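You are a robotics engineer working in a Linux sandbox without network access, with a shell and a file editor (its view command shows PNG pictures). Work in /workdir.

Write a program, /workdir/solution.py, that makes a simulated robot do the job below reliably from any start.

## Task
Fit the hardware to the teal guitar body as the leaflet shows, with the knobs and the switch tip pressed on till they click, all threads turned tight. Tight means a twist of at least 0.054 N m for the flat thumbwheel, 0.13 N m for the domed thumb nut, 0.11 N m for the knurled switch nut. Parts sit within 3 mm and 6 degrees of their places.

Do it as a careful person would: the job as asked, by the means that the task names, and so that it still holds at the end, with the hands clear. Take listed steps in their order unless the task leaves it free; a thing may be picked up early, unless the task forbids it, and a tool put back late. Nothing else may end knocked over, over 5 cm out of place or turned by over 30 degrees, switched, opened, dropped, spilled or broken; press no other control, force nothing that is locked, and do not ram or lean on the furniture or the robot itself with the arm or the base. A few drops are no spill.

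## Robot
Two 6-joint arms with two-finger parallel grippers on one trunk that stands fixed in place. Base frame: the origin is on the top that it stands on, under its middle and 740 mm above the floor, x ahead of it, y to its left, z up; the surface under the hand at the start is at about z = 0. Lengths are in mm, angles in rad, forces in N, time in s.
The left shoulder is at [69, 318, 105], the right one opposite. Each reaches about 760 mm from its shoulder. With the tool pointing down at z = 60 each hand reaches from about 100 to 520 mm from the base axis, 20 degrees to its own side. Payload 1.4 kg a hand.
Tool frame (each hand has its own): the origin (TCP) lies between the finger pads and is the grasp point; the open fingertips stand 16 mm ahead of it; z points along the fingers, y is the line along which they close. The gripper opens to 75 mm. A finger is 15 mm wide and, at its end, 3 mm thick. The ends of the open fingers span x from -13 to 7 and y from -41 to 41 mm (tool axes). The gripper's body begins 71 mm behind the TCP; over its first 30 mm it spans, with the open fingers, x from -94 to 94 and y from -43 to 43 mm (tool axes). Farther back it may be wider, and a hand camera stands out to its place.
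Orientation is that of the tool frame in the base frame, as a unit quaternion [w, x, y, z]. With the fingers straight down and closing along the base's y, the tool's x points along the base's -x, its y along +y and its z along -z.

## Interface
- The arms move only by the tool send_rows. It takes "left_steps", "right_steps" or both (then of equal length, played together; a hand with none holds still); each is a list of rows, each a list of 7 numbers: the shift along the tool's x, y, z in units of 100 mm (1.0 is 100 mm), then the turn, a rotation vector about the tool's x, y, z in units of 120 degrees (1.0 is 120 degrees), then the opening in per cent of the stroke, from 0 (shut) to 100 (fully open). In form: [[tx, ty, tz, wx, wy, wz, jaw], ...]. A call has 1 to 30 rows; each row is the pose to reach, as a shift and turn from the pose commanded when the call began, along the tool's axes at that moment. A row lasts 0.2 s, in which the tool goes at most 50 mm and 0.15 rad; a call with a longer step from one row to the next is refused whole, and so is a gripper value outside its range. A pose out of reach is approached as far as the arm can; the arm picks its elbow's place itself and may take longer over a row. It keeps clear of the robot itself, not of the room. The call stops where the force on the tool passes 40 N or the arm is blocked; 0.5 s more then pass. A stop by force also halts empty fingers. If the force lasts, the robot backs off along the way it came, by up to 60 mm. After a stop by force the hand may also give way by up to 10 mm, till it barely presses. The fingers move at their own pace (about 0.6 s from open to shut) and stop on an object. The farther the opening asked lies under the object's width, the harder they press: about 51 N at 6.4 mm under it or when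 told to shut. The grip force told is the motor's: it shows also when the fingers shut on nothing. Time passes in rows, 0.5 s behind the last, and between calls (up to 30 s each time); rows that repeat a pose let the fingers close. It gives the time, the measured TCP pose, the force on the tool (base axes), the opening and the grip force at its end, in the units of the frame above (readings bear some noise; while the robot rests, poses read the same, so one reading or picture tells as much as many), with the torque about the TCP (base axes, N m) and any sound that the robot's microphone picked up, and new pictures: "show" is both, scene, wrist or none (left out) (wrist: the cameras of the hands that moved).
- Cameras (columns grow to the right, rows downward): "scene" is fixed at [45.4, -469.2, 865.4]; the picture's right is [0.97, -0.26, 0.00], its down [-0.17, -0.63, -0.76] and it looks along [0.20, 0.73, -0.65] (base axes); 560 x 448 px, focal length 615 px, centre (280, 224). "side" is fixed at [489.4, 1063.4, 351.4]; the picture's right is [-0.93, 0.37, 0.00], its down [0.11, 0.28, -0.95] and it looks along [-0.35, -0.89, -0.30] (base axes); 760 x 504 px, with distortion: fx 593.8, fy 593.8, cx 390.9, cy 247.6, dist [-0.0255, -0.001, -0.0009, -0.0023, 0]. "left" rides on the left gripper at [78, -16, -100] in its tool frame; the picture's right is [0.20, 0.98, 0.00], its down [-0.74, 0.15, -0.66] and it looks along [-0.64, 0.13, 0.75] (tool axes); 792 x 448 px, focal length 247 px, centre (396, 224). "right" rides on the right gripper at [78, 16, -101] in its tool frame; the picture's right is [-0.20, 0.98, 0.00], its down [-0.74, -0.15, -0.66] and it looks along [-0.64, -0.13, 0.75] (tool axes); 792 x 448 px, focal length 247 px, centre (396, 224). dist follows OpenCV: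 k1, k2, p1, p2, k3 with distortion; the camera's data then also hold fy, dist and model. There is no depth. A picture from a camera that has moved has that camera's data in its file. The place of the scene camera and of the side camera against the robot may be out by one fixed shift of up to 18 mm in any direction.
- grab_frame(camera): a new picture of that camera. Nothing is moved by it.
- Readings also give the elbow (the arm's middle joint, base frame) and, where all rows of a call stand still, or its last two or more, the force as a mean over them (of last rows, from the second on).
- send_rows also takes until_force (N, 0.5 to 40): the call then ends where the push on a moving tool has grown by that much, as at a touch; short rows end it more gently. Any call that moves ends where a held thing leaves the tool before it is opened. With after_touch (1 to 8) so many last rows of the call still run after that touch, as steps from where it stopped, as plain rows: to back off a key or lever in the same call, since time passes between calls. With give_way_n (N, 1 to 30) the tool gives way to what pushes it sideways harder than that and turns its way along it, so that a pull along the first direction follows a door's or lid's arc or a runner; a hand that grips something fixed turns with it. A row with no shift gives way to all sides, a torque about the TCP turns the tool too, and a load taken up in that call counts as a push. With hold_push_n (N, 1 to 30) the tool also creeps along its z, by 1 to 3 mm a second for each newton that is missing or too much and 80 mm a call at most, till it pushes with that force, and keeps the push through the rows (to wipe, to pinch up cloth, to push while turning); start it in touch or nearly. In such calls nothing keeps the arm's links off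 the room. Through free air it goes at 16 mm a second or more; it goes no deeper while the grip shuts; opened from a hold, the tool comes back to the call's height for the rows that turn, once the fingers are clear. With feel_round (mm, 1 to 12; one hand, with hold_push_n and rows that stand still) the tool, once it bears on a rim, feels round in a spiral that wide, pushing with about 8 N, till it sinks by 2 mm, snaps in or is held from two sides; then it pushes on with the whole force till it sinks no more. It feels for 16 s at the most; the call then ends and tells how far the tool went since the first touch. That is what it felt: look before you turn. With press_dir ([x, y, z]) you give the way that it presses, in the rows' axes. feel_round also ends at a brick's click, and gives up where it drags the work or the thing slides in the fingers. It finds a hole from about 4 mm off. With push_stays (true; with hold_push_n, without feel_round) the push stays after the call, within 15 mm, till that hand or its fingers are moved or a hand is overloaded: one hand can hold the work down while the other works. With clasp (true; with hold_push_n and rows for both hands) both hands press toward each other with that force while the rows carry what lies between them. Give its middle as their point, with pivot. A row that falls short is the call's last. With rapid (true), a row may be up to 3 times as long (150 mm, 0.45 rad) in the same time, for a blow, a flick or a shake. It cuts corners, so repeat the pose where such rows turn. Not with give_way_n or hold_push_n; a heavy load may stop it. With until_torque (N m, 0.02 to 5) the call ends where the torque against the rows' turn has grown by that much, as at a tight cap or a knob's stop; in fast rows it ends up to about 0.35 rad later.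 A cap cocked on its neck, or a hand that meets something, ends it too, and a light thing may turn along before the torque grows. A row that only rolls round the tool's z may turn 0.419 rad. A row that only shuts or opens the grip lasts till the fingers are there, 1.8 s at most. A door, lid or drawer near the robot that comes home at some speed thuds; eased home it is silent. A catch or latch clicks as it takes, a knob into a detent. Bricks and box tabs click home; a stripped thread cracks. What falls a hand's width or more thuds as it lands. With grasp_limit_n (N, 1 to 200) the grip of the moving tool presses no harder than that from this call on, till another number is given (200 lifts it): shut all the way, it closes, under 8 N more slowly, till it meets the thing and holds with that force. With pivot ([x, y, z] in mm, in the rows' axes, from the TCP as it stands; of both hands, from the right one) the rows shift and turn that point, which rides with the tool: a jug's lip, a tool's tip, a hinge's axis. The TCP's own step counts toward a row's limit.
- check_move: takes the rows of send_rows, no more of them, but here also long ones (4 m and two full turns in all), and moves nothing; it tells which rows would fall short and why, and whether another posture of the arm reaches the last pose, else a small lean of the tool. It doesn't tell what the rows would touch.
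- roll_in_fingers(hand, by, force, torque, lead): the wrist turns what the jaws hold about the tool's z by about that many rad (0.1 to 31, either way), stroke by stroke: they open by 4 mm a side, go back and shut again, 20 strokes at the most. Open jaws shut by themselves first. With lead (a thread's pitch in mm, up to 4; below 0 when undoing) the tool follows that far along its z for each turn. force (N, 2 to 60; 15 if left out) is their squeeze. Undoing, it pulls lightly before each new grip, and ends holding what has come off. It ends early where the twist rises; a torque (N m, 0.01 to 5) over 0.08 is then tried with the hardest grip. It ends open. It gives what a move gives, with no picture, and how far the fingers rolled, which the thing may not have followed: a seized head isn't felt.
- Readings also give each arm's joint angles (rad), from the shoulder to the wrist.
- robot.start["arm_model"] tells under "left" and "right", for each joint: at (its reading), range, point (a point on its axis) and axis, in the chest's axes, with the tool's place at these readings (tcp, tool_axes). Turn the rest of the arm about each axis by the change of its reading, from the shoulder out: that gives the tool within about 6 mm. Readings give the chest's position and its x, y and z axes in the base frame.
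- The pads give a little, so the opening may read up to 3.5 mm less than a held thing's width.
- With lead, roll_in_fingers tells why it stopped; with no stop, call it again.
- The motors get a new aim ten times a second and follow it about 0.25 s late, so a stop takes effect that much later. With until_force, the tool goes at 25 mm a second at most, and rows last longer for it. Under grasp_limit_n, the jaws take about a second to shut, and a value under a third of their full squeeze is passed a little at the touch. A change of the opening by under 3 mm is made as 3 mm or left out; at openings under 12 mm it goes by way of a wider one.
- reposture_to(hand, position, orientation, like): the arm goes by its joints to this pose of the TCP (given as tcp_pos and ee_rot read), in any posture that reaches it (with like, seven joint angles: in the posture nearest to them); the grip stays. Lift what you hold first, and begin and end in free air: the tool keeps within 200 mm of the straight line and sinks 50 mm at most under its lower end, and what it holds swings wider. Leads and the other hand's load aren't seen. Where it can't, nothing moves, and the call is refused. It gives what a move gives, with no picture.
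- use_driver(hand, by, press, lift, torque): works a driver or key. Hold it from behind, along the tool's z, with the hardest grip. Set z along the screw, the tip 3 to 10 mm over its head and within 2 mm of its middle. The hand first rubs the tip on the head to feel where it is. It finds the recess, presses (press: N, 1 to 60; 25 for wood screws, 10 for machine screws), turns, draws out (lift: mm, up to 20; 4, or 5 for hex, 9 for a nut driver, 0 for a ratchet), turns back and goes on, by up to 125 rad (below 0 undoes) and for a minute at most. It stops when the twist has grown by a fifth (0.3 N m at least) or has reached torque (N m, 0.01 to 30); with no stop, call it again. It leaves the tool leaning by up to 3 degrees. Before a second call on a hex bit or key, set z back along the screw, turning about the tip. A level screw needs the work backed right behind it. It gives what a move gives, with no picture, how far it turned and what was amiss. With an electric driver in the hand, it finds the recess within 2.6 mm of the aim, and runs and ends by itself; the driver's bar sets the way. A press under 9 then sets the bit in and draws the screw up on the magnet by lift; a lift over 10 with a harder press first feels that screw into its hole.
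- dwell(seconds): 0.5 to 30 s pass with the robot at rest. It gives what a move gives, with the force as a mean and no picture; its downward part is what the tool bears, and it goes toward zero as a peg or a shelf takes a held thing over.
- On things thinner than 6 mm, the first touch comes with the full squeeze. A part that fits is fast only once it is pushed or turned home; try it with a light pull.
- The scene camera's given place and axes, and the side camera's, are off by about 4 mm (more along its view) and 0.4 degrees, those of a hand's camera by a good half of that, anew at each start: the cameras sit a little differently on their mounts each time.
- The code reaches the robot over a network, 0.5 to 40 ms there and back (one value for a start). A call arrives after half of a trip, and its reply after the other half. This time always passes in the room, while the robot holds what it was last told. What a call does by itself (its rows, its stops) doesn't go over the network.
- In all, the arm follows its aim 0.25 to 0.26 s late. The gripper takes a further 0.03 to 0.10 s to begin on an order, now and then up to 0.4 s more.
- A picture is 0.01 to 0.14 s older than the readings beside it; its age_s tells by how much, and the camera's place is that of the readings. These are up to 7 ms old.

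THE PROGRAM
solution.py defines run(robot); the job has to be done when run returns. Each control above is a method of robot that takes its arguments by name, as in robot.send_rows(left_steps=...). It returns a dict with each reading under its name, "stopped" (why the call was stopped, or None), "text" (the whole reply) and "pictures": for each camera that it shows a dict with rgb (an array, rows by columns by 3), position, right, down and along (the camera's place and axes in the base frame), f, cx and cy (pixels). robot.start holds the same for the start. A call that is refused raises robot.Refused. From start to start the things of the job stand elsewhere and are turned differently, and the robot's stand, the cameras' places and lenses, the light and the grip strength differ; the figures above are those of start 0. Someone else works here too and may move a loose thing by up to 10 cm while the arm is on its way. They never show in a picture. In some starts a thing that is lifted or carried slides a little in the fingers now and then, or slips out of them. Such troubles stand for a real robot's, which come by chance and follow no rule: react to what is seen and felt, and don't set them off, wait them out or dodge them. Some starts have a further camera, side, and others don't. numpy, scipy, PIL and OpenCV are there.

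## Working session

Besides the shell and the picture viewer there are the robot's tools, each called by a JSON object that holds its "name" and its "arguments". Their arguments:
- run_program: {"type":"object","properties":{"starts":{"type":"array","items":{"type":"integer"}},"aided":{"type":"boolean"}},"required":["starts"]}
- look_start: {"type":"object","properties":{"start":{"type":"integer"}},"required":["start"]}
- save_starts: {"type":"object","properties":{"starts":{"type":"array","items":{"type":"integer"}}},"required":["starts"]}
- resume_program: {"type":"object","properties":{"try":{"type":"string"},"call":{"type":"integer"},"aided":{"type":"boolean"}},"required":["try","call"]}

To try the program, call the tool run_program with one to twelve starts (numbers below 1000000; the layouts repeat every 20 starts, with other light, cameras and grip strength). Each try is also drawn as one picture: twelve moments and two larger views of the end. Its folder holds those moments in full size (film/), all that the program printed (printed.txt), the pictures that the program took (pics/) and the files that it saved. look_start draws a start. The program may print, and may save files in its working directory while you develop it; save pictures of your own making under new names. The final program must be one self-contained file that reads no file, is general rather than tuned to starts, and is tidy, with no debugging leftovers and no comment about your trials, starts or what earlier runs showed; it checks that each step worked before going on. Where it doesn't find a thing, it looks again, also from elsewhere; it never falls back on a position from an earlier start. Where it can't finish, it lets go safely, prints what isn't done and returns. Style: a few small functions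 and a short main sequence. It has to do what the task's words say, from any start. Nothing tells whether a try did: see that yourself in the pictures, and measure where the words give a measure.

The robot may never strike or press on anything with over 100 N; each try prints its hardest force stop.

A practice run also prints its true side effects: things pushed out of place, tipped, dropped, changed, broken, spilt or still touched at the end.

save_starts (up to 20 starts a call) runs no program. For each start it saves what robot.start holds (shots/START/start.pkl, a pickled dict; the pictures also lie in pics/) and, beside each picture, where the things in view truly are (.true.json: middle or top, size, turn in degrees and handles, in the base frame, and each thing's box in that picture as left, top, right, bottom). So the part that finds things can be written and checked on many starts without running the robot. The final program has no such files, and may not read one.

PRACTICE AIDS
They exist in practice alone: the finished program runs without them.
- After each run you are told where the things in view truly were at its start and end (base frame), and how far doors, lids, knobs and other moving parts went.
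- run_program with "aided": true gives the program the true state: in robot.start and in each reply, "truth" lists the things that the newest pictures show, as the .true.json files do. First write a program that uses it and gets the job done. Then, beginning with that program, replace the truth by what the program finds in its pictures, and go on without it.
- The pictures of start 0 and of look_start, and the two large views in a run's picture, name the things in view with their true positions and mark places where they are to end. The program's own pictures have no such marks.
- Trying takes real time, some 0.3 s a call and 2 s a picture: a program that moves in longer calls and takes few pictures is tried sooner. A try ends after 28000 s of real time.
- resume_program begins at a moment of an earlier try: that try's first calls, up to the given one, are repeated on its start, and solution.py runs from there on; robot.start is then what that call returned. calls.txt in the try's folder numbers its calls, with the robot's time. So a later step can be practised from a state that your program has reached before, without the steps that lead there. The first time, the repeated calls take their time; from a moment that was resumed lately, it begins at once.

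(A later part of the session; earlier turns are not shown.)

{"name": "run_program", "arguments": {"starts": [464,465,466,467,468,469,470,471,472,473,474,475]}}

```text
start 464: the program ran to its end; ended at 1546 s after 1417 calls; force stops 0; side effects: none; picture: runs/061_start464/film.png
truly, at the start (base frame, mm): open black pickup middle [138.0, 200.0, 13.0], turned -27.0 degrees; cream pickup ring middle [365.0, 208.0, 4.0], turned -11.0 degrees; covered gold pickup middle [286.0, 235.0, 13.0], turned 19.0 degrees; cream pickup ring middle [453.0, 217.0, 4.0], turned -12.0 degrees; saddle bridge middle [436.0, 411.0, 7.0], turned 3.0 degrees; tailpiece middle [527.0, 359.0, 7.0], turned 19.0 degrees; jack plate middle [387.0, 425.0, 9.0], turned -72.0 degrees; cream switch washer middle [364.0, 296.0, 2.0], turned -95.0 degrees; flat thumbwheel middle [278.0, 389.0, 3.0], turned -93.0 degrees; domed thumb nut middle [148.0, 370.0, 7.0], turned -81.0 degrees; flat thumbwheel middle [133.0, 323.0, 3.0], turned -66.0 degrees; domed thumb nut middle [221.0, 238.0, 7.0], turned -62.0 degrees; black knob middle [198.0, 368.0, 8.0], turned -54.0 degrees; black knob middle [393.0, 343.0, 8.0], turned -93.0 degrees; orange knob middle [211.0, 301.0, 8.0], turned -84.0 degrees; orange knob middle [254.0, 316.0, 8.0], turned -95.0 degrees
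truly, at the end (base frame, mm): open black pickup middle [346.0, -110.0, 42.0], turned 91.0 degrees; cream pickup ring middle [345.0, -34.0, 47.0], turned -90.0 degrees; covered gold pickup middle [345.0, -34.0, 42.0], turned -89.0 degrees; cream pickup ring middle [346.0, -111.0, 47.0], turned 91.0 degrees; saddle bridge middle [344.0, 13.0, 58.0], turned -90.0 degrees; tailpiece middle [344.0, 55.0, 50.0], turned 90.0 degrees; jack plate middle [267.0, -67.0, 40.0], turned 90.0 degrees; cream switch washer middle [417.0, -122.0, 45.0], turned -145.0 degrees; flat thumbwheel middle [308.0, 12.0, 48.0], turned 105.0 degrees; domed thumb nut middle [304.0, 54.0, 63.0], turned -172.0 degrees; flat thumbwheel middle [382.0, 13.0, 48.0], turned 12.0 degrees; domed thumb nut middle [386.0, 55.0, 63.0], turned -62.0 degrees; black knob middle [229.0, 50.0, 52.0], turned 105.0 degrees; black knob middle [262.0, 88.0, 52.0], turned -44.0 degrees; orange knob middle [235.0, -8.0, 52.0], turned -57.0 degrees; orange knob middle [265.0, 24.0, 52.0], turned 101.0 degrees

start 465: the program ran to its end; ended at 1535 s after 1276 calls; force stops 0; side effects: none; picture: runs/061_start465/film.png
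truly, at the start (base frame, mm): open black pickup middle [108.0, 154.0, 13.0], turned 34.0 degrees; cream pickup ring middle [333.0, 285.0, 4.0], turned -3.0 degrees; covered gold pickup middle [187.0, 289.0, 13.0], turned 29.0 degrees; cream pickup ring middle [406.0, 265.0, 4.0], turned 7.0 degrees; saddle bridge middle [438.0, 387.0, 7.0], turned -14.0 degrees; tailpiece middle [526.0, 447.0, 7.0], turned 8.0 degrees; jack plate middle [376.0, 452.0, 9.0], turned -89.0 degrees; cream switch washer middle [282.0, 370.0, 2.0], turned -106.0 degrees; flat thumbwheel middle [144.0, 460.0, 3.0], turned -117.0 degrees; domed thumb nut middle [153.0, 393.0, 7.0], turned -58.0 degrees; flat thumbwheel middle [226.0, 421.0, 3.0], turned -77.0 degrees; domed thumb nut middle [279.0, 303.0, 7.0], turned -102.0 degrees; black knob middle [236.0, 465.0, 8.0], turned -94.0 degrees; black knob middle [294.0, 462.0, 8.0], turned -126.0 degrees; orange knob middle [229.0, 369.0, 8.0], turned -93.0 degrees; orange knob middle [269.0, 241.0, 8.0], turned -95.0 degrees
truly, at the end (base frame, mm): open black pickup middle [344.0, -61.0, 42.0], turned -90.0 degrees; cream pickup ring middle [346.0, 13.0, 47.0], turned -90.0 degrees; covered gold pickup middle [345.0, 14.0, 42.0], turned 90.0 degrees; cream pickup ring middle [345.0, -61.0, 47.0], turned -90.0 degrees; saddle bridge middle [346.0, 60.0, 58.0], turned -90.0 degrees; tailpiece middle [346.0, 102.0, 50.0], turned -90.0 degrees; jack plate middle [267.0, -18.0, 40.0], turned 89.0 degrees; cream switch washer middle [417.0, -75.0, 45.0], turned -92.0 degrees; flat thumbwheel middle [382.0, 61.0, 48.0], turned 36.0 degrees; domed thumb nut middle [386.0, 102.0, 63.0], turned -147.0 degrees; flat thumbwheel middle [308.0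, 61.0, 48.0], turned 79.0 degrees; domed thumb nut middle [304.0, 103.0, 63.0], turned -111.0 degrees; black knob middle [229.0, 99.0, 52.0], turned -106.0 degrees; black knob middle [264.0, 137.0, 52.0], turned -116.0 degrees; orange knob middle [235.0, 41.0, 52.0], turned -80.0 degrees; orange knob middle [265.0, 73.0, 52.0], turned -36.0 degrees

start 466: the program ran to its end; ended at 1593 s after 1268 calls; force stops 0; side effects: none; picture: runs/061_start466/film.png
truly, at the start (base frame, mm): open black pickup middle [134.0, 38.0, 13.0], turned 11.0 degrees; cream pickup ring middle [382.0, 134.0, 4.0], turned -2.0 degrees; covered gold pickup middle [283.0, 89.0, 13.0], turned 14.0 degrees; cream pickup ring middle [456.0, 107.0, 4.0], turned 6.0 degrees; saddle bridge middle [423.0, 253.0, 7.0], turned 2.0 degrees; tailpiece middle [479.0, 303.0, 7.0], turned -15.0 degrees; jack plate middle [374.0, 326.0, 9.0], turned -106.0 degrees; cream switch washer middle [320.0, 164.0, 2.0], turned -96.0 degrees; flat thumbwheel middle [267.0, 346.0, 3.0], turned -105.0 degrees; domed thumb nut middle [385.0, 261.0, 7.0], turned -90.0 degrees; flat thumbwheel middle [270.0, 180.0, 3.0], turned -92.0 degrees; domed thumb nut middle [147.0, 215.0, 7.0], turned -120.0 degrees; black knob middle [245.0, 266.0, 8.0], turned -122.0 degrees; black knob middle [297.0, 296.0, 8.0], turned -70.0 degrees; orange knob middle [102.0, 135.0, 8.0], turned -68.0 degrees; orange knob middle [201.0, 192.0, 8.0], turned -74.0 degrees
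truly, at the end (base frame, mm): open black pickup middle [344.0, -211.0, 42.0], turned -90.0 degrees; cream pickup ring middle [345.0, -135.0, 47.0], turned 88.0 degrees; covered gold pickup middle [345.0, -135.0, 42.0], turned -91.0 degrees; cream pickup ring middle [344.0, -211.0, 47.0], turned -90.0 degrees; saddle bridge middle [345.0, -89.0, 58.0], turned -90.0 degrees; tailpiece middle [345.0, -47.0, 50.0], turned -90.0 degrees; jack plate middle [267.0, -167.0, 40.0], turned 89.0 degrees; cream switch washer middle [416.0, -225.0, 45.0], turned 102.0 degrees; flat thumbwheel middle [308.0, -89.0, 48.0], turned 150.0 degrees; domed thumb nut middle [304.0, -47.0, 63.0], turned -79.0 degrees; flat thumbwheel middle [382.0, -89.0, 48.0], turned 162.0 degrees; domed thumb nut middle [386.0, -47.0, 63.0], turned -65.0 degrees; black knob middle [263.0, -13.0, 52.0], turned 95.0 degrees; black knob middle [229.0, -51.0, 52.0], turned -14.0 degrees; orange knob middle [265.0, -77.0, 52.0], turned -158.0 degrees; orange knob middle [235.0, -109.0, 52.0], turned 8.0 degrees

start 467: the program ran to its end; ended at 1715 s after 1369 calls; force stops 0; side effects: none; picture: runs/061_start467/film.png
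truly, at the start (base frame, mm): open black pickup middle [119.0, 60.0, 13.0], turned -32.0 degrees; cream pickup ring middle [383.0, 137.0, 4.0], turned 7.0 degrees; covered gold pickup middle [255.0, 149.0, 13.0], turned -24.0 degrees; cream pickup ring middle [462.0, 114.0, 4.0], turned 2.0 degrees; saddle bridge middle [482.0, 302.0, 7.0], turned -30.0 degrees; tailpiece middle [569.0, 272.0, 7.0], turned 11.0 degrees; jack plate middle [390.0, 272.0, 9.0], turned -87.0 degrees; cream switch washer middle [328.0, 217.0, 2.0], turned -90.0 degrees; flat thumbwheel middle [253.0, 331.0, 3.0], turned -107.0 degrees; domed thumb nut middle [168.0, 255.0, 7.0], turned -61.0 degrees; flat thumbwheel middle [202.0, 299.0, 3.0], turned -114.0 degrees; domed thumb nut middle [325.0, 159.0, 7.0], turned -80.0 degrees; black knob middle [248.0, 282.0, 8.0], turned -88.0 degrees; black knob middle [313.0, 270.0, 8.0], turned -74.0 degrees; orange knob middle [84.0, 152.0, 8.0], turned -88.0 degrees; orange knob middle [218.0, 227.0, 8.0], turned -96.0 degrees
truly, at the end (base frame, mm): open black pickup middle [344.0, -211.0, 42.0], turned -90.0 degrees; cream pickup ring middle [345.0, -137.0, 47.0], turned -90.0 degrees; covered gold pickup middle [345.0, -136.0, 42.0], turned 90.0 degrees; cream pickup ring middle [345.0, -212.0, 47.0], turned -90.0 degrees; saddle bridge middle [345.0, -89.0, 58.0], turned 90.0 degrees; tailpiece middle [345.0, -48.0, 50.0], turned -90.0 degrees; jack plate middle [267.0, -167.0, 40.0], turned -91.0 degrees; cream switch washer middle [417.0, -225.0, 45.0], turned -64.0 degrees; flat thumbwheel middle [382.0, -90.0, 48.0], turned 15.0 degrees; domed thumb nut middle [304.0, -48.0, 63.0], turned 61.0 degrees; flat thumbwheel middle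 [308.0, -90.0, 48.0], turned -168.0 degrees; domed thumb nut middle [386.0, -48.0, 63.0], turned 133.0 degrees; black knob middle [229.0, -51.0, 52.0], turned 113.0 degrees; black knob middle [263.0, -13.0, 52.0], turned -51.0 degrees; orange knob middle [265.0, -77.0, 52.0], turned 168.0 degrees; orange knob middle [235.0, -109.0, 52.0], turned -28.0 degrees

start 468: the program ran to its end; ended at 1377 s after 1174 calls; force stops 0; side effects: none; picture: runs/061_start468/film.png
truly, at the start (base frame, mm): open black pickup middle [143.0, 205.0, 13.0], turned -3.0 degrees; cream pickup ring middle [354.0, 305.0, 4.0], turned 15.0 degrees; covered gold pickup middle [258.0, 329.0, 13.0], turned 18.0 degrees; cream pickup ring middle [443.0, 316.0, 4.0], turned -22.0 degrees; saddle bridge middle [449.0, 461.0, 7.0], turned -30.0 degrees; tailpiece middle [525.0, 463.0, 7.0], turned 6.0 degrees; jack plate middle [375.0, 499.0, 9.0], turned -82.0 degrees; cream switch washer middle [207.0, 442.0, 2.0], turned -106.0 degrees; flat thumbwheel middle [199.0, 515.0, 3.0], turned -82.0 degrees; domed thumb nut middle [258.0, 517.0, 7.0], turned -88.0 degrees; flat thumbwheel middle [147.0, 434.0, 3.0], turned -83.0 degrees; domed thumb nut middle [270.0, 476.0, 7.0], turned -83.0 degrees; black knob middle [302.0, 520.0, 8.0], turned -82.0 degrees; black knob middle [330.0, 469.0, 8.0], turned -91.0 degrees; orange knob middle [99.0, 410.0, 8.0], turned -62.0 degrees; orange knob middle [178.0, 347.0, 8.0], turned -63.0 degrees
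truly, at the end (base frame, mm): open black pickup middle [345.0, -12.0, 42.0], turned 90.0 degrees; cream pickup ring middle [346.0, 64.0, 47.0], turned 90.0 degrees; covered gold pickup middle [345.0, 64.0, 42.0], turned 90.0 degrees; cream pickup ring middle [346.0, -11.0, 47.0], turned -90.0 degrees; saddle bridge middle [346.0, 110.0, 58.0], turned -90.0 degrees; tailpiece middle [346.0, 152.0, 50.0], turned 90.0 degrees; jack plate middle [268.0, 33.0, 40.0], turned 89.0 degrees; cream switch washer middle [417.0, -25.0, 45.0], turned -72.0 degrees; flat thumbwheel middle [383.0, 111.0, 48.0], turned -58.0 degrees; domed thumb nut middle [387.0, 153.0, 63.0], turned -178.0 degrees; flat thumbwheel middle [309.0, 111.0, 48.0], turned -88.0 degrees; domed thumb nut middle [305.0, 153.0, 63.0], turned -125.0 degrees; black knob middle [264.0, 187.0, 52.0], turned -147.0 degrees; black knob middle [230.0, 149.0, 52.0], turned -148.0 degrees; orange knob middle [266.0, 123.0, 52.0], turned 29.0 degrees; orange knob middle [236.0, 91.0, 52.0], turned -80.0 degrees

start 469: the program ran to its end; ended at 1700 s after 1358 calls; force stops 0; side effects: none; picture: runs/061_start469/film.png
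truly, at the start (base frame, mm): open black pickup middle [149.0, 83.0, 13.0], turned -11.0 degrees; cream pickup ring middle [379.0, 99.0, 4.0], turned 4.0 degrees; covered gold pickup middle [280.0, 122.0, 13.0], turned -31.0 degrees; cream pickup ring middle [456.0, 161.0, 4.0], turned 3.0 degrees; saddle bridge middle [520.0, 275.0, 7.0], turned 0.0 degrees; tailpiece middle [463.0, 274.0, 7.0], turned 1.0 degrees; jack plate middle [391.0, 293.0, 9.0], turned -83.0 degrees; cream switch washer middle [334.0, 228.0, 2.0], turned -85.0 degrees; flat thumbwheel middle [280.0, 283.0, 3.0], turned -116.0 degrees; domed thumb nut middle [174.0, 315.0, 7.0], turned -70.0 degrees; flat thumbwheel middle [137.0, 228.0, 3.0], turned -94.0 degrees; domed thumb nut middle [211.0, 169.0, 7.0], turned -122.0 degrees; black knob middle [285.0, 342.0, 8.0], turned -77.0 degrees; black knob middle [385.0, 223.0, 8.0], turned -110.0 degrees; orange knob middle [216.0, 249.0, 8.0], turned -109.0 degrees; orange knob middle [274.0, 205.0, 8.0], turned -91.0 degrees
truly, at the end (base frame, mm): open black pickup middle [344.0, -212.0, 42.0], turned -90.0 degrees; cream pickup ring middle [345.0, -136.0, 47.0], turned 90.0 degrees; covered gold pickup middle [345.0, -135.0, 42.0], turned -90.0 degrees; cream pickup ring middle [344.0, -211.0, 47.0], turned 90.0 degrees; saddle bridge middle [345.0, -88.0, 58.0], turned -90.0 degrees; tailpiece middle [346.0, -47.0, 50.0], turned -90.0 degrees; jack plate middle [266.0, -168.0, 40.0], turned 89.0 degrees; cream switch washer middle [417.0, -224.0, 45.0], turned 90.0 degrees; flat thumbwheel middle [308.0, -89.0, 48.0], turned -93.0 degrees; domed thumb nut middle [304.0, -47.0, 63.0], turned -117.0 degrees; flat thumbwheel middle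 [382.0, -89.0, 48.0], turned 16.0 degrees; domed thumb nut middle [386.0, -47.0, 63.0], turned -114.0 degrees; black knob middle [229.0, -51.0, 52.0], turned 87.0 degrees; black knob middle [263.0, -13.0, 52.0], turned -45.0 degrees; orange knob middle [235.0, -109.0, 52.0], turned -66.0 degrees; orange knob middle [265.0, -77.0, 52.0], turned -17.0 degrees

start 470: the program ran to its end; ended at 1392 s after 1215 calls; force stops 0; side effects: none; picture: runs/061_start470/film.png
truly, at the start (base frame, mm): open black pickup middle [137.0, 215.0, 13.0], turned 4.0 degrees; cream pickup ring middle [383.0, 333.0, 4.0], turned 6.0 degrees; covered gold pickup middle [312.0, 300.0, 13.0], turned -6.0 degrees; cream pickup ring middle [469.0, 323.0, 4.0], turned -4.0 degrees; saddle bridge middle [421.0, 445.0, 7.0], turned 5.0 degrees; tailpiece middle [474.0, 486.0, 7.0], turned 15.0 degrees; jack plate middle [374.0, 470.0, 9.0], turned -89.0 degrees; cream switch washer middle [243.0, 319.0, 2.0], turned -87.0 degrees; flat thumbwheel middle [126.0, 519.0, 3.0], turned -52.0 degrees; domed thumb nut middle [170.0, 530.0, 7.0], turned -94.0 degrees; flat thumbwheel middle [127.0, 467.0, 3.0], turned -58.0 degrees; domed thumb nut middle [298.0, 371.0, 7.0], turned -106.0 degrees; black knob middle [272.0, 468.0, 8.0], turned -123.0 degrees; black knob middle [321.0, 479.0, 8.0], turned -88.0 degrees; orange knob middle [143.0, 336.0, 8.0], turned -83.0 degrees; orange knob middle [238.0, 410.0, 8.0], turned -111.0 degrees
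truly, at the end (base frame, mm): open black pickup middle [344.0, -11.0, 42.0], turned 90.0 degrees; cream pickup ring middle [345.0, 65.0, 47.0], turned -90.0 degrees; covered gold pickup middle [344.0, 65.0, 42.0], turned -90.0 degrees; cream pickup ring middle [345.0, -10.0, 47.0], turned -90.0 degrees; saddle bridge middle [345.0, 112.0, 58.0], turned -90.0 degrees; tailpiece middle [345.0, 154.0, 50.0], turned -90.0 degrees; jack plate middle [267.0, 33.0, 40.0], turned 89.0 degrees; cream switch washer middle [417.0, -24.0, 45.0], turned 143.0 degrees; flat thumbwheel middle [382.0, 111.0, 48.0], turned 103.0 degrees; domed thumb nut middle [385.0, 153.0, 63.0], turned 163.0 degrees; flat thumbwheel middle [308.0, 111.0, 48.0], turned 103.0 degrees; domed thumb nut middle [303.0, 153.0, 63.0], turned -153.0 degrees; black knob middle [228.0, 149.0, 52.0], turned 124.0 degrees; black knob middle [262.0, 187.0, 52.0], turned 155.0 degrees; orange knob middle [264.0, 123.0, 52.0], turned -162.0 degrees; orange knob middle [235.0, 91.0, 52.0], turned 79.0 degrees

start 471: the program ran to its end; ended at 1348 s after 1125 calls; force stops 0; side effects: none; picture: runs/061_start471/film.png
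truly, at the start (base frame, mm): open black pickup middle [213.0, 333.0, 13.0], turned 26.0 degrees; cream pickup ring middle [377.0, 315.0, 4.0], turned -13.0 degrees; covered gold pickup middle [297.0, 314.0, 13.0], turned 6.0 degrees; cream pickup ring middle [466.0, 359.0, 4.0], turned 4.0 degrees; saddle bridge middle [479.0, 500.0, 7.0], turned -24.0 degrees; tailpiece middle [543.0, 452.0, 7.0], turned -6.0 degrees; jack plate middle [392.0, 505.0, 9.0], turned -75.0 degrees; cream switch washer middle [347.0, 434.0, 2.0], turned -85.0 degrees; flat thumbwheel middle [169.0, 519.0, 3.0], turned -117.0 degrees; domed thumb nut middle [272.0, 524.0, 7.0], turned -111.0 degrees; flat thumbwheel middle [231.0, 464.0, 3.0], turned -73.0 degrees; domed thumb nut middle [174.0, 439.0, 7.0], turned -95.0 degrees; black knob middle [272.0, 485.0, 8.0], turned -88.0 degrees; black knob middle [320.0, 504.0, 8.0], turned -113.0 degrees; orange knob middle [114.0, 403.0, 8.0], turned -106.0 degrees; orange knob middle [280.0, 434.0, 8.0], turned -102.0 degrees
truly, at the end (base frame, mm): open black pickup middle [345.0, -12.0, 42.0], turned 90.0 degrees; cream pickup ring middle [346.0, 63.0, 47.0], turned -90.0 degrees; covered gold pickup middle [346.0, 64.0, 42.0], turned -90.0 degrees; cream pickup ring middle [345.0, -13.0, 47.0], turned -90.0 degrees; saddle bridge middle [346.0, 111.0, 58.0], turned -90.0 degrees; tailpiece middle [346.0, 153.0, 50.0], turned 90.0 degrees; jack plate middle [268.0, 33.0, 40.0], turned -91.0 degrees; cream switch washer middle [417.0, -25.0, 45.0], turned -45.0 degrees; flat thumbwheel middle [382.0, 111.0, 48.0], turned -112.0 degrees; domed thumb nut middle [386.0, 153.0, 63.0], turned 177.0 degrees; flat thumbwheel middle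 [308.0, 111.0, 48.0], turned -36.0 degrees; domed thumb nut middle [304.0, 153.0, 63.0], turned -151.0 degrees; black knob middle [229.0, 149.0, 52.0], turned -157.0 degrees; black knob middle [264.0, 187.0, 52.0], turned 153.0 degrees; orange knob middle [265.0, 123.0, 52.0], turned -82.0 degrees; orange knob middle [235.0, 91.0, 52.0], turned -100.0 degrees

start 472: the program ran to its end; ended at 1737 s after 1479 calls; force stops 0; side effects: none; picture: runs/061_start472/film.png
truly, at the start (base frame, mm): open black pickup middle [150.0, 45.0, 13.0], turned -4.0 degrees; cream pickup ring middle [384.0, 128.0, 4.0], turned -7.0 degrees; covered gold pickup middle [252.0, 134.0, 13.0], turned 1.0 degrees; cream pickup ring middle [463.0, 147.0, 4.0], turned 7.0 degrees; saddle bridge middle [481.0, 265.0, 7.0], turned 27.0 degrees; tailpiece middle [548.0, 297.0, 7.0], turned -10.0 degrees; jack plate middle [384.0, 293.0, 9.0], turned -96.0 degrees; cream switch washer middle [331.0, 233.0, 2.0], turned -94.0 degrees; flat thumbwheel middle [233.0, 321.0, 3.0], turned -100.0 degrees; domed thumb nut middle [157.0, 312.0, 7.0], turned -118.0 degrees; flat thumbwheel middle [115.0, 171.0, 3.0], turned -82.0 degrees; domed thumb nut middle [176.0, 231.0, 7.0], turned -114.0 degrees; black knob middle [335.0, 341.0, 8.0], turned -76.0 degrees; black knob middle [381.0, 222.0, 8.0], turned -95.0 degrees; orange knob middle [271.0, 274.0, 8.0], turned -96.0 degrees; orange knob middle [197.0, 129.0, 8.0], turned -79.0 degrees
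truly, at the end (base frame, mm): open black pickup middle [345.0, -211.0, 42.0], turned -89.0 degrees; cream pickup ring middle [346.0, -135.0, 47.0], turned 90.0 degrees; covered gold pickup middle [345.0, -135.0, 42.0], turned -90.0 degrees; cream pickup ring middle [345.0, -211.0, 47.0], turned 90.0 degrees; saddle bridge middle [346.0, -89.0, 58.0], turned 89.0 degrees; tailpiece middle [346.0, -47.0, 50.0], turned -89.0 degrees; jack plate middle [267.0, -167.0, 40.0], turned 89.0 degrees; cream switch washer middle [418.0, -225.0, 45.0], turned -22.0 degrees; flat thumbwheel middle [382.0, -89.0, 48.0], turned -178.0 degrees; domed thumb nut middle [386.0, -47.0, 63.0], turned 9.0 degrees; flat thumbwheel middle [308.0, -89.0, 48.0], turned -118.0 degrees; domed thumb nut middle [304.0, -47.0, 63.0], turned -176.0 degrees; black knob middle [263.0, -13.0, 52.0], turned 114.0 degrees; black knob middle [229.0, -51.0, 52.0], turned 115.0 degrees; orange knob middle [235.0, -109.0, 52.0], turned -50.0 degrees; orange knob middle [265.0, -77.0, 52.0], turned 176.0 degrees

start 473: the program ran to its end; ended at 1840 s after 2472 calls; force stops 0; side effects: none; picture: runs/061_start473/film.png
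truly, at the start (base frame, mm): open black pickup middle [148.0, 227.0, 13.0], turned 12.0 degrees; cream pickup ring middle [377.0, 322.0, 4.0], turned -11.0 degrees; covered gold pickup middle [261.0, 321.0, 13.0], turned 0.0 degrees; cream pickup ring middle [474.0, 318.0, 4.0], turned -1.0 degrees; saddle bridge middle [476.0, 449.0, 7.0], turned -19.0 degrees; tailpiece middle [591.0, 473.0, 7.0], turned 10.0 degrees; jack plate middle [369.0, 520.0, 9.0], turned -85.0 degrees; cream switch washer middle [301.0, 425.0, 2.0], turned -92.0 degrees; flat thumbwheel middle [147.0, 397.0, 3.0], turned -101.0 degrees; domed thumb nut middle [261.0, 511.0, 7.0], turned -60.0 degrees; flat thumbwheel middle [178.0, 471.0, 3.0], turned -75.0 degrees; domed thumb nut middle [313.0, 367.0, 7.0], turned -75.0 degrees; black knob middle [423.0, 522.0, 8.0], turned -119.0 degrees; black knob middle [310.0, 503.0, 8.0], turned -104.0 degrees; orange knob middle [171.0, 319.0, 8.0], turned -87.0 degrees; orange knob middle [240.0, 419.0, 8.0], turned -100.0 degrees
truly, at the end (base frame, mm): open black pickup middle [345.0, -10.0, 42.0], turned -90.0 degrees; cream pickup ring middle [345.0, 66.0, 47.0], turned -90.0 degrees; covered gold pickup middle [344.0, 66.0, 42.0], turned -90.0 degrees; cream pickup ring middle [345.0, -9.0, 47.0], turned 90.0 degrees; saddle bridge middle [344.0, 111.0, 58.0], turned -89.0 degrees; tailpiece middle [344.0, 153.0, 50.0], turned 90.0 degrees; jack plate middle [267.0, 33.0, 40.0], turned 89.0 degrees; cream switch washer middle [417.0, -24.0, 45.0], turned -47.0 degrees; flat thumbwheel middle [382.0, 111.0, 48.0], turned 44.0 degrees; domed thumb nut middle [304.0, 153.0, 63.0], turned -127.0 degrees; flat thumbwheel middle [308.0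, 111.0, 48.0], turned 106.0 degrees; domed thumb nut middle [386.0, 153.0, 63.0], turned -106.0 degrees; black knob middle [229.0, 149.0, 52.0], turned -91.0 degrees; black knob middle [263.0, 187.0, 52.0], turned -92.0 degrees; orange knob middle [265.0, 123.0, 52.0], turned -118.0 degrees; orange knob middle [235.0, 91.0, 52.0], turned 69.0 degrees

start 474: the program ran to its end; ended at 1538 s after 1253 calls; force stops 0; side effects: none; picture: runs/061_start474/film.png
truly, at the start (base frame, mm): open black pickup middle [125.0, 68.0, 13.0], turned -8.0 degrees; cream pickup ring middle [377.0, 118.0, 4.0], turned 5.0 degrees; covered gold pickup middle [230.0, 135.0, 13.0], turned -18.0 degrees; cream pickup ring middle [451.0, 132.0, 4.0], turned 2.0 degrees; saddle bridge middle [499.0, 271.0, 7.0], turned 5.0 degrees; tailpiece middle [598.0, 269.0, 7.0], turned -5.0 degrees; jack plate middle [431.0, 321.0, 9.0], turned -65.0 degrees; cream switch washer middle [293.0, 205.0, 2.0], turned -87.0 degrees; flat thumbwheel middle [262.0, 267.0, 3.0], turned -88.0 degrees; domed thumb nut middle [358.0, 323.0, 7.0], turned -91.0 degrees; flat thumbwheel middle [214.0, 316.0, 3.0], turned -59.0 degrees; domed thumb nut middle [311.0, 143.0, 7.0], turned -121.0 degrees; black knob middle [264.0, 312.0, 8.0], turned -80.0 degrees; black knob middle [339.0, 270.0, 8.0], turned -53.0 degrees; orange knob middle [115.0, 153.0, 8.0], turned -57.0 degrees; orange knob middle [169.0, 227.0, 8.0], turned -77.0 degrees
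truly, at the end (base frame, mm): open black pickup middle [345.0, -211.0, 42.0], turned -90.0 degrees; cream pickup ring middle [346.0, -135.0, 47.0], turned 90.0 degrees; covered gold pickup middle [346.0, -135.0, 42.0], turned 90.0 degrees; cream pickup ring middle [346.0, -211.0, 47.0], turned 90.0 degrees; saddle bridge middle [345.0, -88.0, 58.0], turned -91.0 degrees; tailpiece middle [345.0, -46.0, 50.0], turned -90.0 degrees; jack plate middle [268.0, -166.0, 40.0], turned -91.0 degrees; cream switch washer middle [418.0, -225.0, 45.0], turned -9.0 degrees; flat thumbwheel middle [308.0, -89.0, 48.0], turned 54.0 degrees; domed thumb nut middle [304.0, -47.0, 63.0], turned -116.0 degrees; flat thumbwheel middle [382.0, -89.0, 48.0], turned -58.0 degrees; domed thumb nut middle [386.0, -47.0, 63.0], turned 100.0 degrees; black knob middle [229.0, -51.0, 52.0], turned 99.0 degrees; black knob middle [263.0, -13.0, 52.0], turned 156.0 degrees; orange knob middle [265.0, -77.0, 52.0], turned 180.0 degrees; orange knob middle [235.0, -109.0, 52.0], turned -39.0 degrees

start 475: the program ran to its end; ended at 1336 s after 1344 calls; force stops 0; side effects: none; picture: runs/061_start475/film.png
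truly, at the start (base frame, mm): open black pickup middle [216.0, 445.0, 13.0], turned -5.0 degrees; cream pickup ring middle [380.0, 416.0, 4.0], turned -1.0 degrees; covered gold pickup middle [311.0, 434.0, 13.0], turned 8.0 degrees; cream pickup ring middle [459.0, 418.0, 4.0], turned -17.0 degrees; saddle bridge middle [422.0, 577.0, 7.0], turned 8.0 degrees; tailpiece middle [483.0, 598.0, 7.0], turned 28.0 degrees; jack plate middle [377.0, 621.0, 9.0], turned -90.0 degrees; cream switch washer middle [290.0, 536.0, 2.0], turned -86.0 degrees; flat thumbwheel middle [150.0, 646.0, 3.0], turned -87.0 degrees; domed thumb nut middle [274.0, 629.0, 7.0], turned -90.0 degrees; flat thumbwheel middle [272.0, 586.0, 3.0], turned -79.0 degrees; domed thumb nut middle [160.0, 566.0, 7.0], turned -104.0 degrees; black knob middle [376.0, 558.0, 8.0], turned -112.0 degrees; black knob middle [321.0, 591.0, 8.0], turned -115.0 degrees; orange knob middle [114.0, 424.0, 8.0], turned -118.0 degrees; orange knob middle [242.0, 527.0, 8.0], turned -108.0 degrees
truly, at the end (base frame, mm): open black pickup middle [345.0, 89.0, 42.0], turned -90.0 degrees; cream pickup ring middle [345.0, 166.0, 47.0], turned -90.0 degrees; covered gold pickup middle [345.0, 166.0, 42.0], turned -90.0 degrees; cream pickup ring middle [344.0, 89.0, 47.0], turned -90.0 degrees; saddle bridge middle [345.0, 212.0, 58.0], turned -90.0 degrees; tailpiece middle [346.0, 254.0, 50.0], turned -90.0 degrees; jack plate middle [267.0, 133.0, 40.0], turned 89.0 degrees; cream switch washer middle [418.0, 75.0, 45.0], turned -50.0 degrees; flat thumbwheel middle [382.0, 211.0, 48.0], turned -69.0 degrees; domed thumb nut middle [304.0, 253.0, 63.0], turned -103.0 degrees; flat thumbwheel middle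 [308.0, 211.0, 48.0], turned 111.0 degrees; domed thumb nut middle [386.0, 253.0, 63.0], turned 175.0 degrees; black knob middle [263.0, 287.0, 52.0], turned -155.0 degrees; black knob middle [229.0, 249.0, 52.0], turned 169.0 degrees; orange knob middle [265.0, 223.0, 52.0], turned 120.0 degrees; orange knob middle [235.0, 191.0, 52.0], turned 162.0 degrees
```

```bash
cd /workdir/runs; for d in 061_start*; do echo "== $d: [$(cat $d/printed.txt)]"; done; ls 061_start473; head -30 061_start473/calls.txt | cut -c1-260
```

```text
== 061_start464: []
== 061_start465: []
== 061_start466: []
== 061_start467: []
== 061_start468: []
== 061_start469: []
== 061_start470: []
== 061_start471: []
== 061_start472: []
== 061_start473: []
== 061_start474: []
== 061_start475: []
calls.txt
film
film.png
pics
printed.txt
solution.py
1 3.1 s send_rows
2 3.1 s grab_frame
3 6.3 s send_rows
4 9.1 s send_rows
5 9.1 s grab_frame
6 11.1 s send_rows
7 11.1 s grab_frame
8 13.0 s send_rows
9 13.0 s grab_frame
10 14.4 s send_rows
11 14.4 s grab_frame
12 16.2 s send_rows
13 16.3 s grab_frame
14 18.1 s send_rows
15 18.1 s grab_frame
16 27.0 s send_rows
17 32.4 s send_rows
18 32.4 s grab_frame
19 34.2 s send_rows
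20 34.3 s grab_frame
21 36.1 s send_rows
22 36.1 s grab_frame
23 37.3 s send_rows
24 37.4 s grab_frame
25 39.2 s send_rows
26 39.2 s grab_frame
27 41.0 s send_rows
28 41.1 s grab_frame
29 46.5 s send_rows
30 51.1 s send_rows
```

View /workdir/runs/061_start473/film.png

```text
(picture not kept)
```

```bash
cd /workdir/runs; for d in 061_start*; do echo "$d: $(awk '{print $4}' $d/calls.txt | sort | uniq -c | tr '\n' ' ' | tr -s ' ')"; done; ls 061_start473/pics | tail -6; ls 061_start473/pics | wc -l; ls 061_start473/film
cat > /tmp/last.py <<'E'
import sys,glob,cv2,numpy as np,os
tiles=[]
for d in sorted(glob.glob('/workdir/runs/%s_start*'%sys.argv[1])):
    p=sorted(glob.glob(d+'/pics/*.png'),key=lambda f:int(os.path.basename(f).split('_')[0]))
    im=cv2.imread(p[int(sys.argv[2])])[0:330,76:716]
    cv2.putText(im,d[-3:]+' '+os.path.basename(p[int(sys.argv[2])]),(5,20),0,0.6,(0,255,255),2)
    tiles.append(im)
while len(tiles)%3: tiles.append(0*tiles[0])
cv2.imwrite('/workdir/view/last.png',np.vstack([np.hstack(tiles[i:i+3]) for i in range(0,len(tiles),3)]))
E
python3 /tmp/last.py 061 -2
```

```text
061_start464:  244 check_move 265 grab_frame 908 send_rows 
061_start465:  50 check_move 293 grab_frame 933 send_rows 
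061_start466:  55 check_move 272 grab_frame 941 send_rows 
061_start467:  65 check_move 290 grab_frame 1014 send_rows 
061_start468:  100 check_move 263 grab_frame 811 send_rows 
061_start469:  92 check_move 281 grab_frame 985 send_rows 
061_start470:  148 check_move 256 grab_frame 811 send_rows 
061_start471:  38 check_move 274 grab_frame 813 send_rows 
061_start472:  79 check_move 344 grab_frame 1056 send_rows 
061_start473:  1143 check_move 325 grab_frame 1004 send_rows 
061_start474:  65 check_move 265 grab_frame 923 send_rows 
061_start475:  305 check_move 273 grab_frame 766 send_rows 
817_left.json
817_left.png
820_left.json
820_left.png
824_left.json
824_left.png
658
00_0s.png
01_55s.png
02_117s.png
03_182s.png
04_282s.png
05_438s.png
06_671s.png
07_827s.png
08_1020s.png
09_1256s.png
10_1546s.png
11_1840s.png
```

View /workdir/view/last.png

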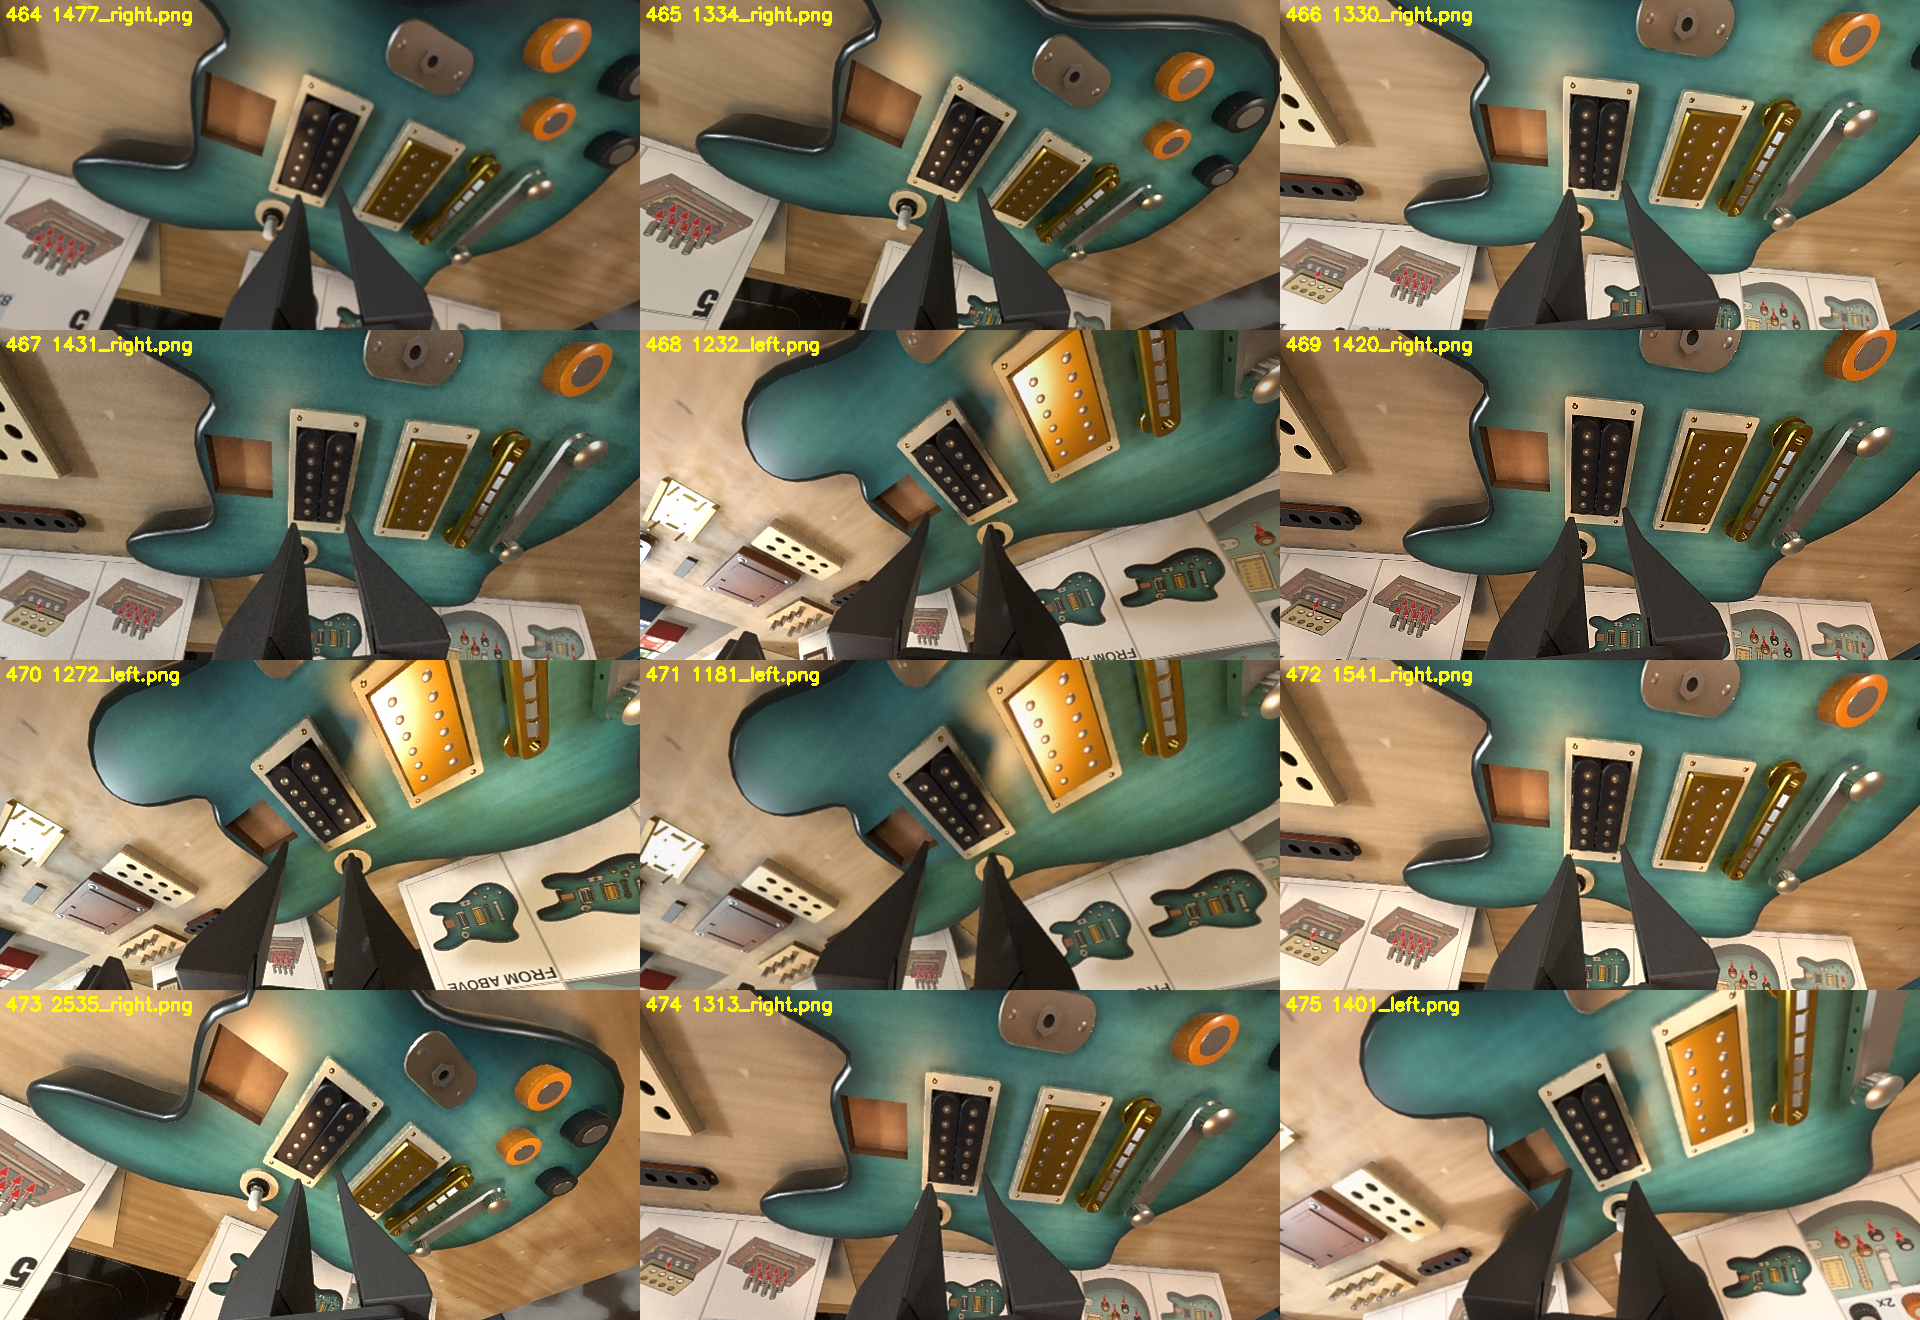

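```bash
cd /workdir/runs; python3 /tmp/last.py 061 -6
```

```text
(no output)
```

View /workdir/view/last.png

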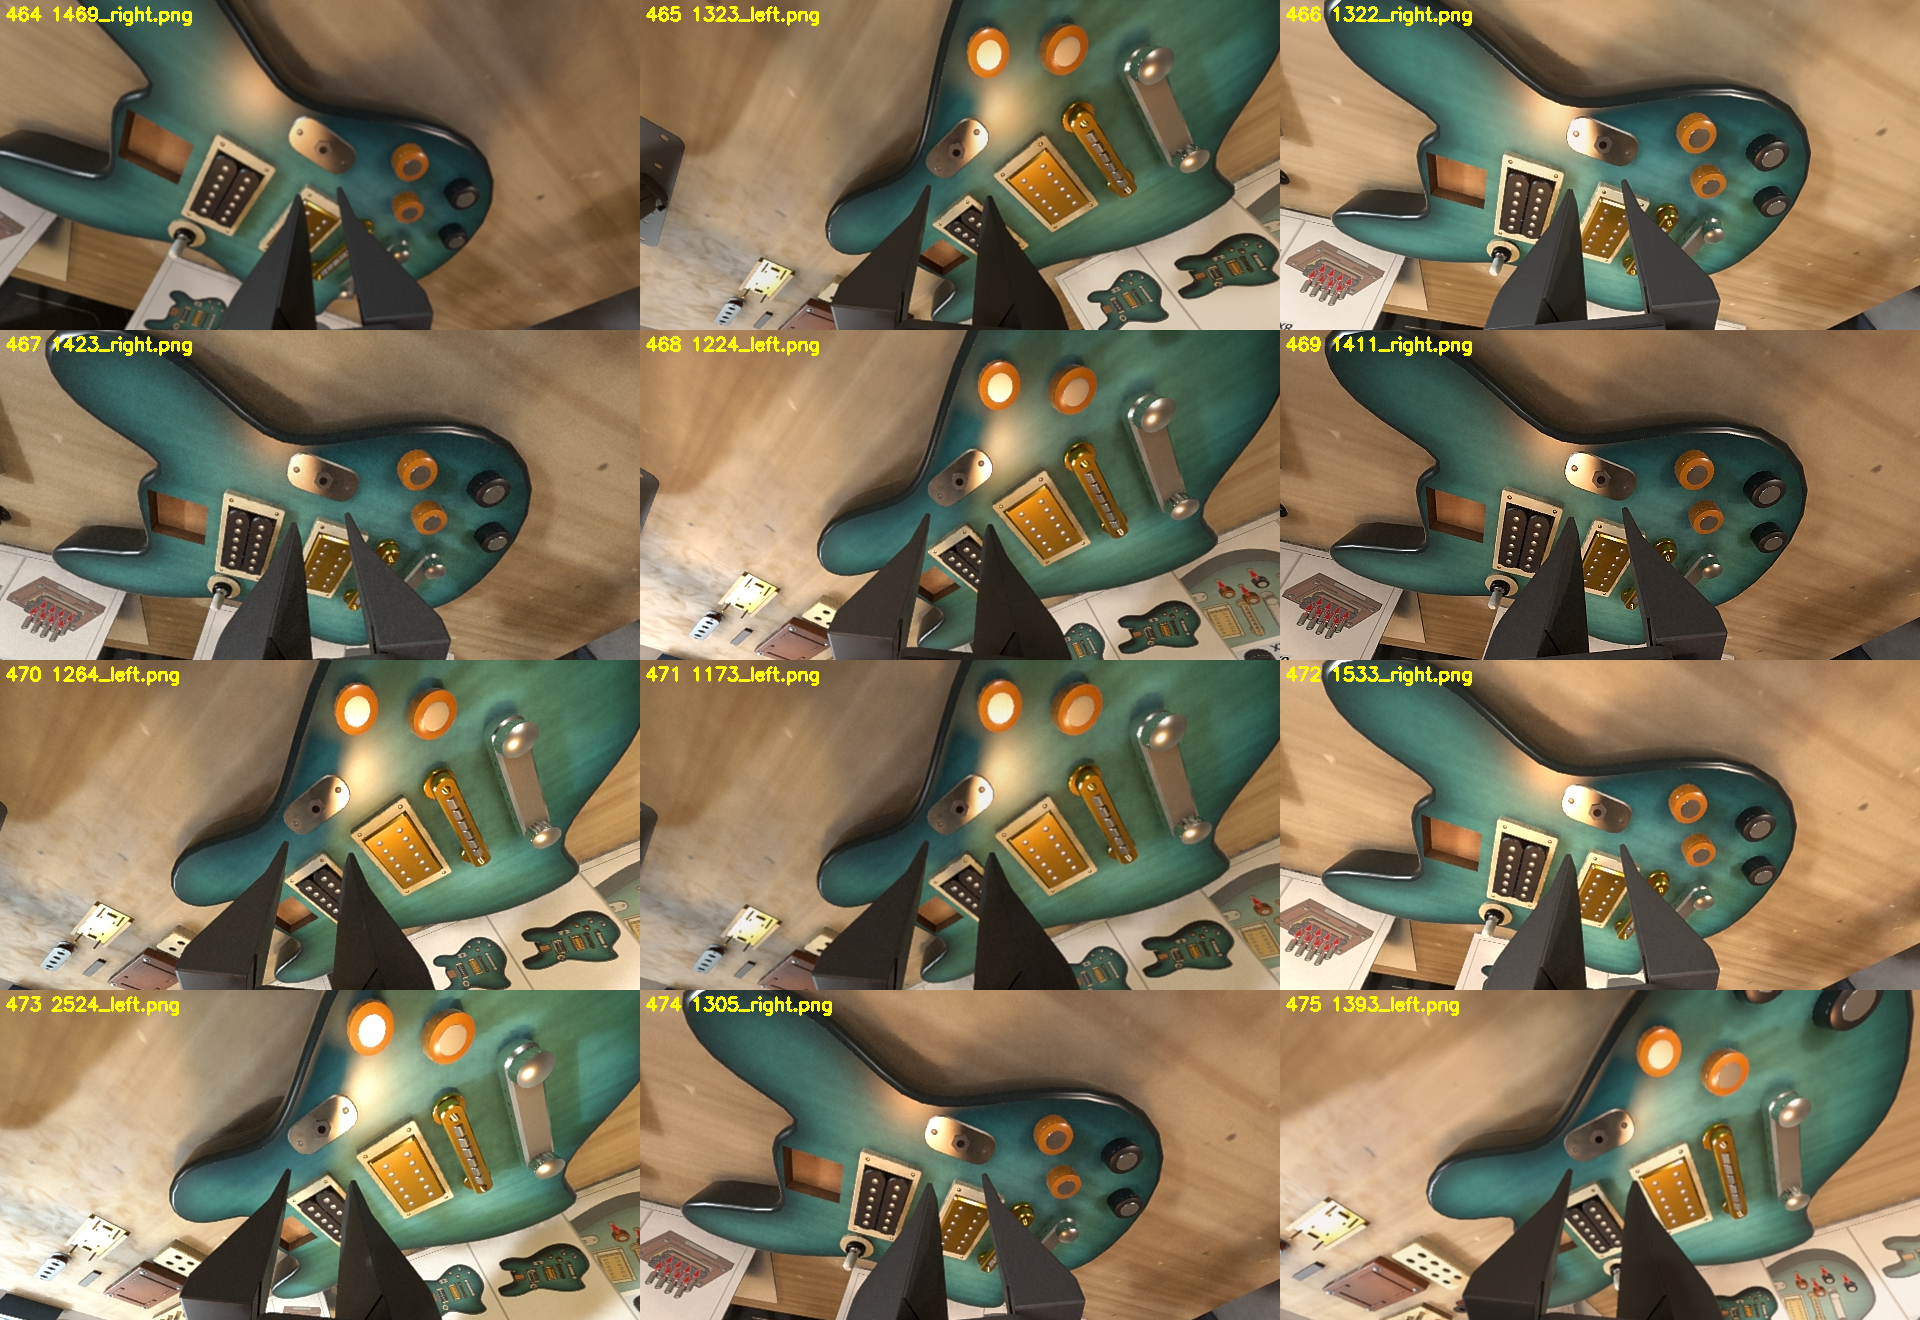

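```bash
cd /workdir/runs; cat > /tmp/last2.py <<'E'
import sys,glob,cv2,numpy as np,os
tiles=[]
for s in sys.argv[2:]:
    d='/workdir/runs/%s_start%s'%(sys.argv[1],s)
    p=sorted(glob.glob(d+'/pics/*.png'),key=lambda f:int(os.path.basename(f).split('_')[0]))
    for k in (-5,-3,-1):
        im=cv2.imread(p[k])[0:330,76:716]
        cv2.putText(im,s+' '+os.path.basename(p[k]),(5,20),0,0.6,(0,255,255),2)
        tiles.append(im)
cv2.imwrite('/workdir/view/last.png',np.vstack([np.hstack(tiles[i:i+3]) for i in range(0,len(tiles),3)]))
E
python3 /tmp/last2.py 061 468 470 471
```

```text
(no output)
```

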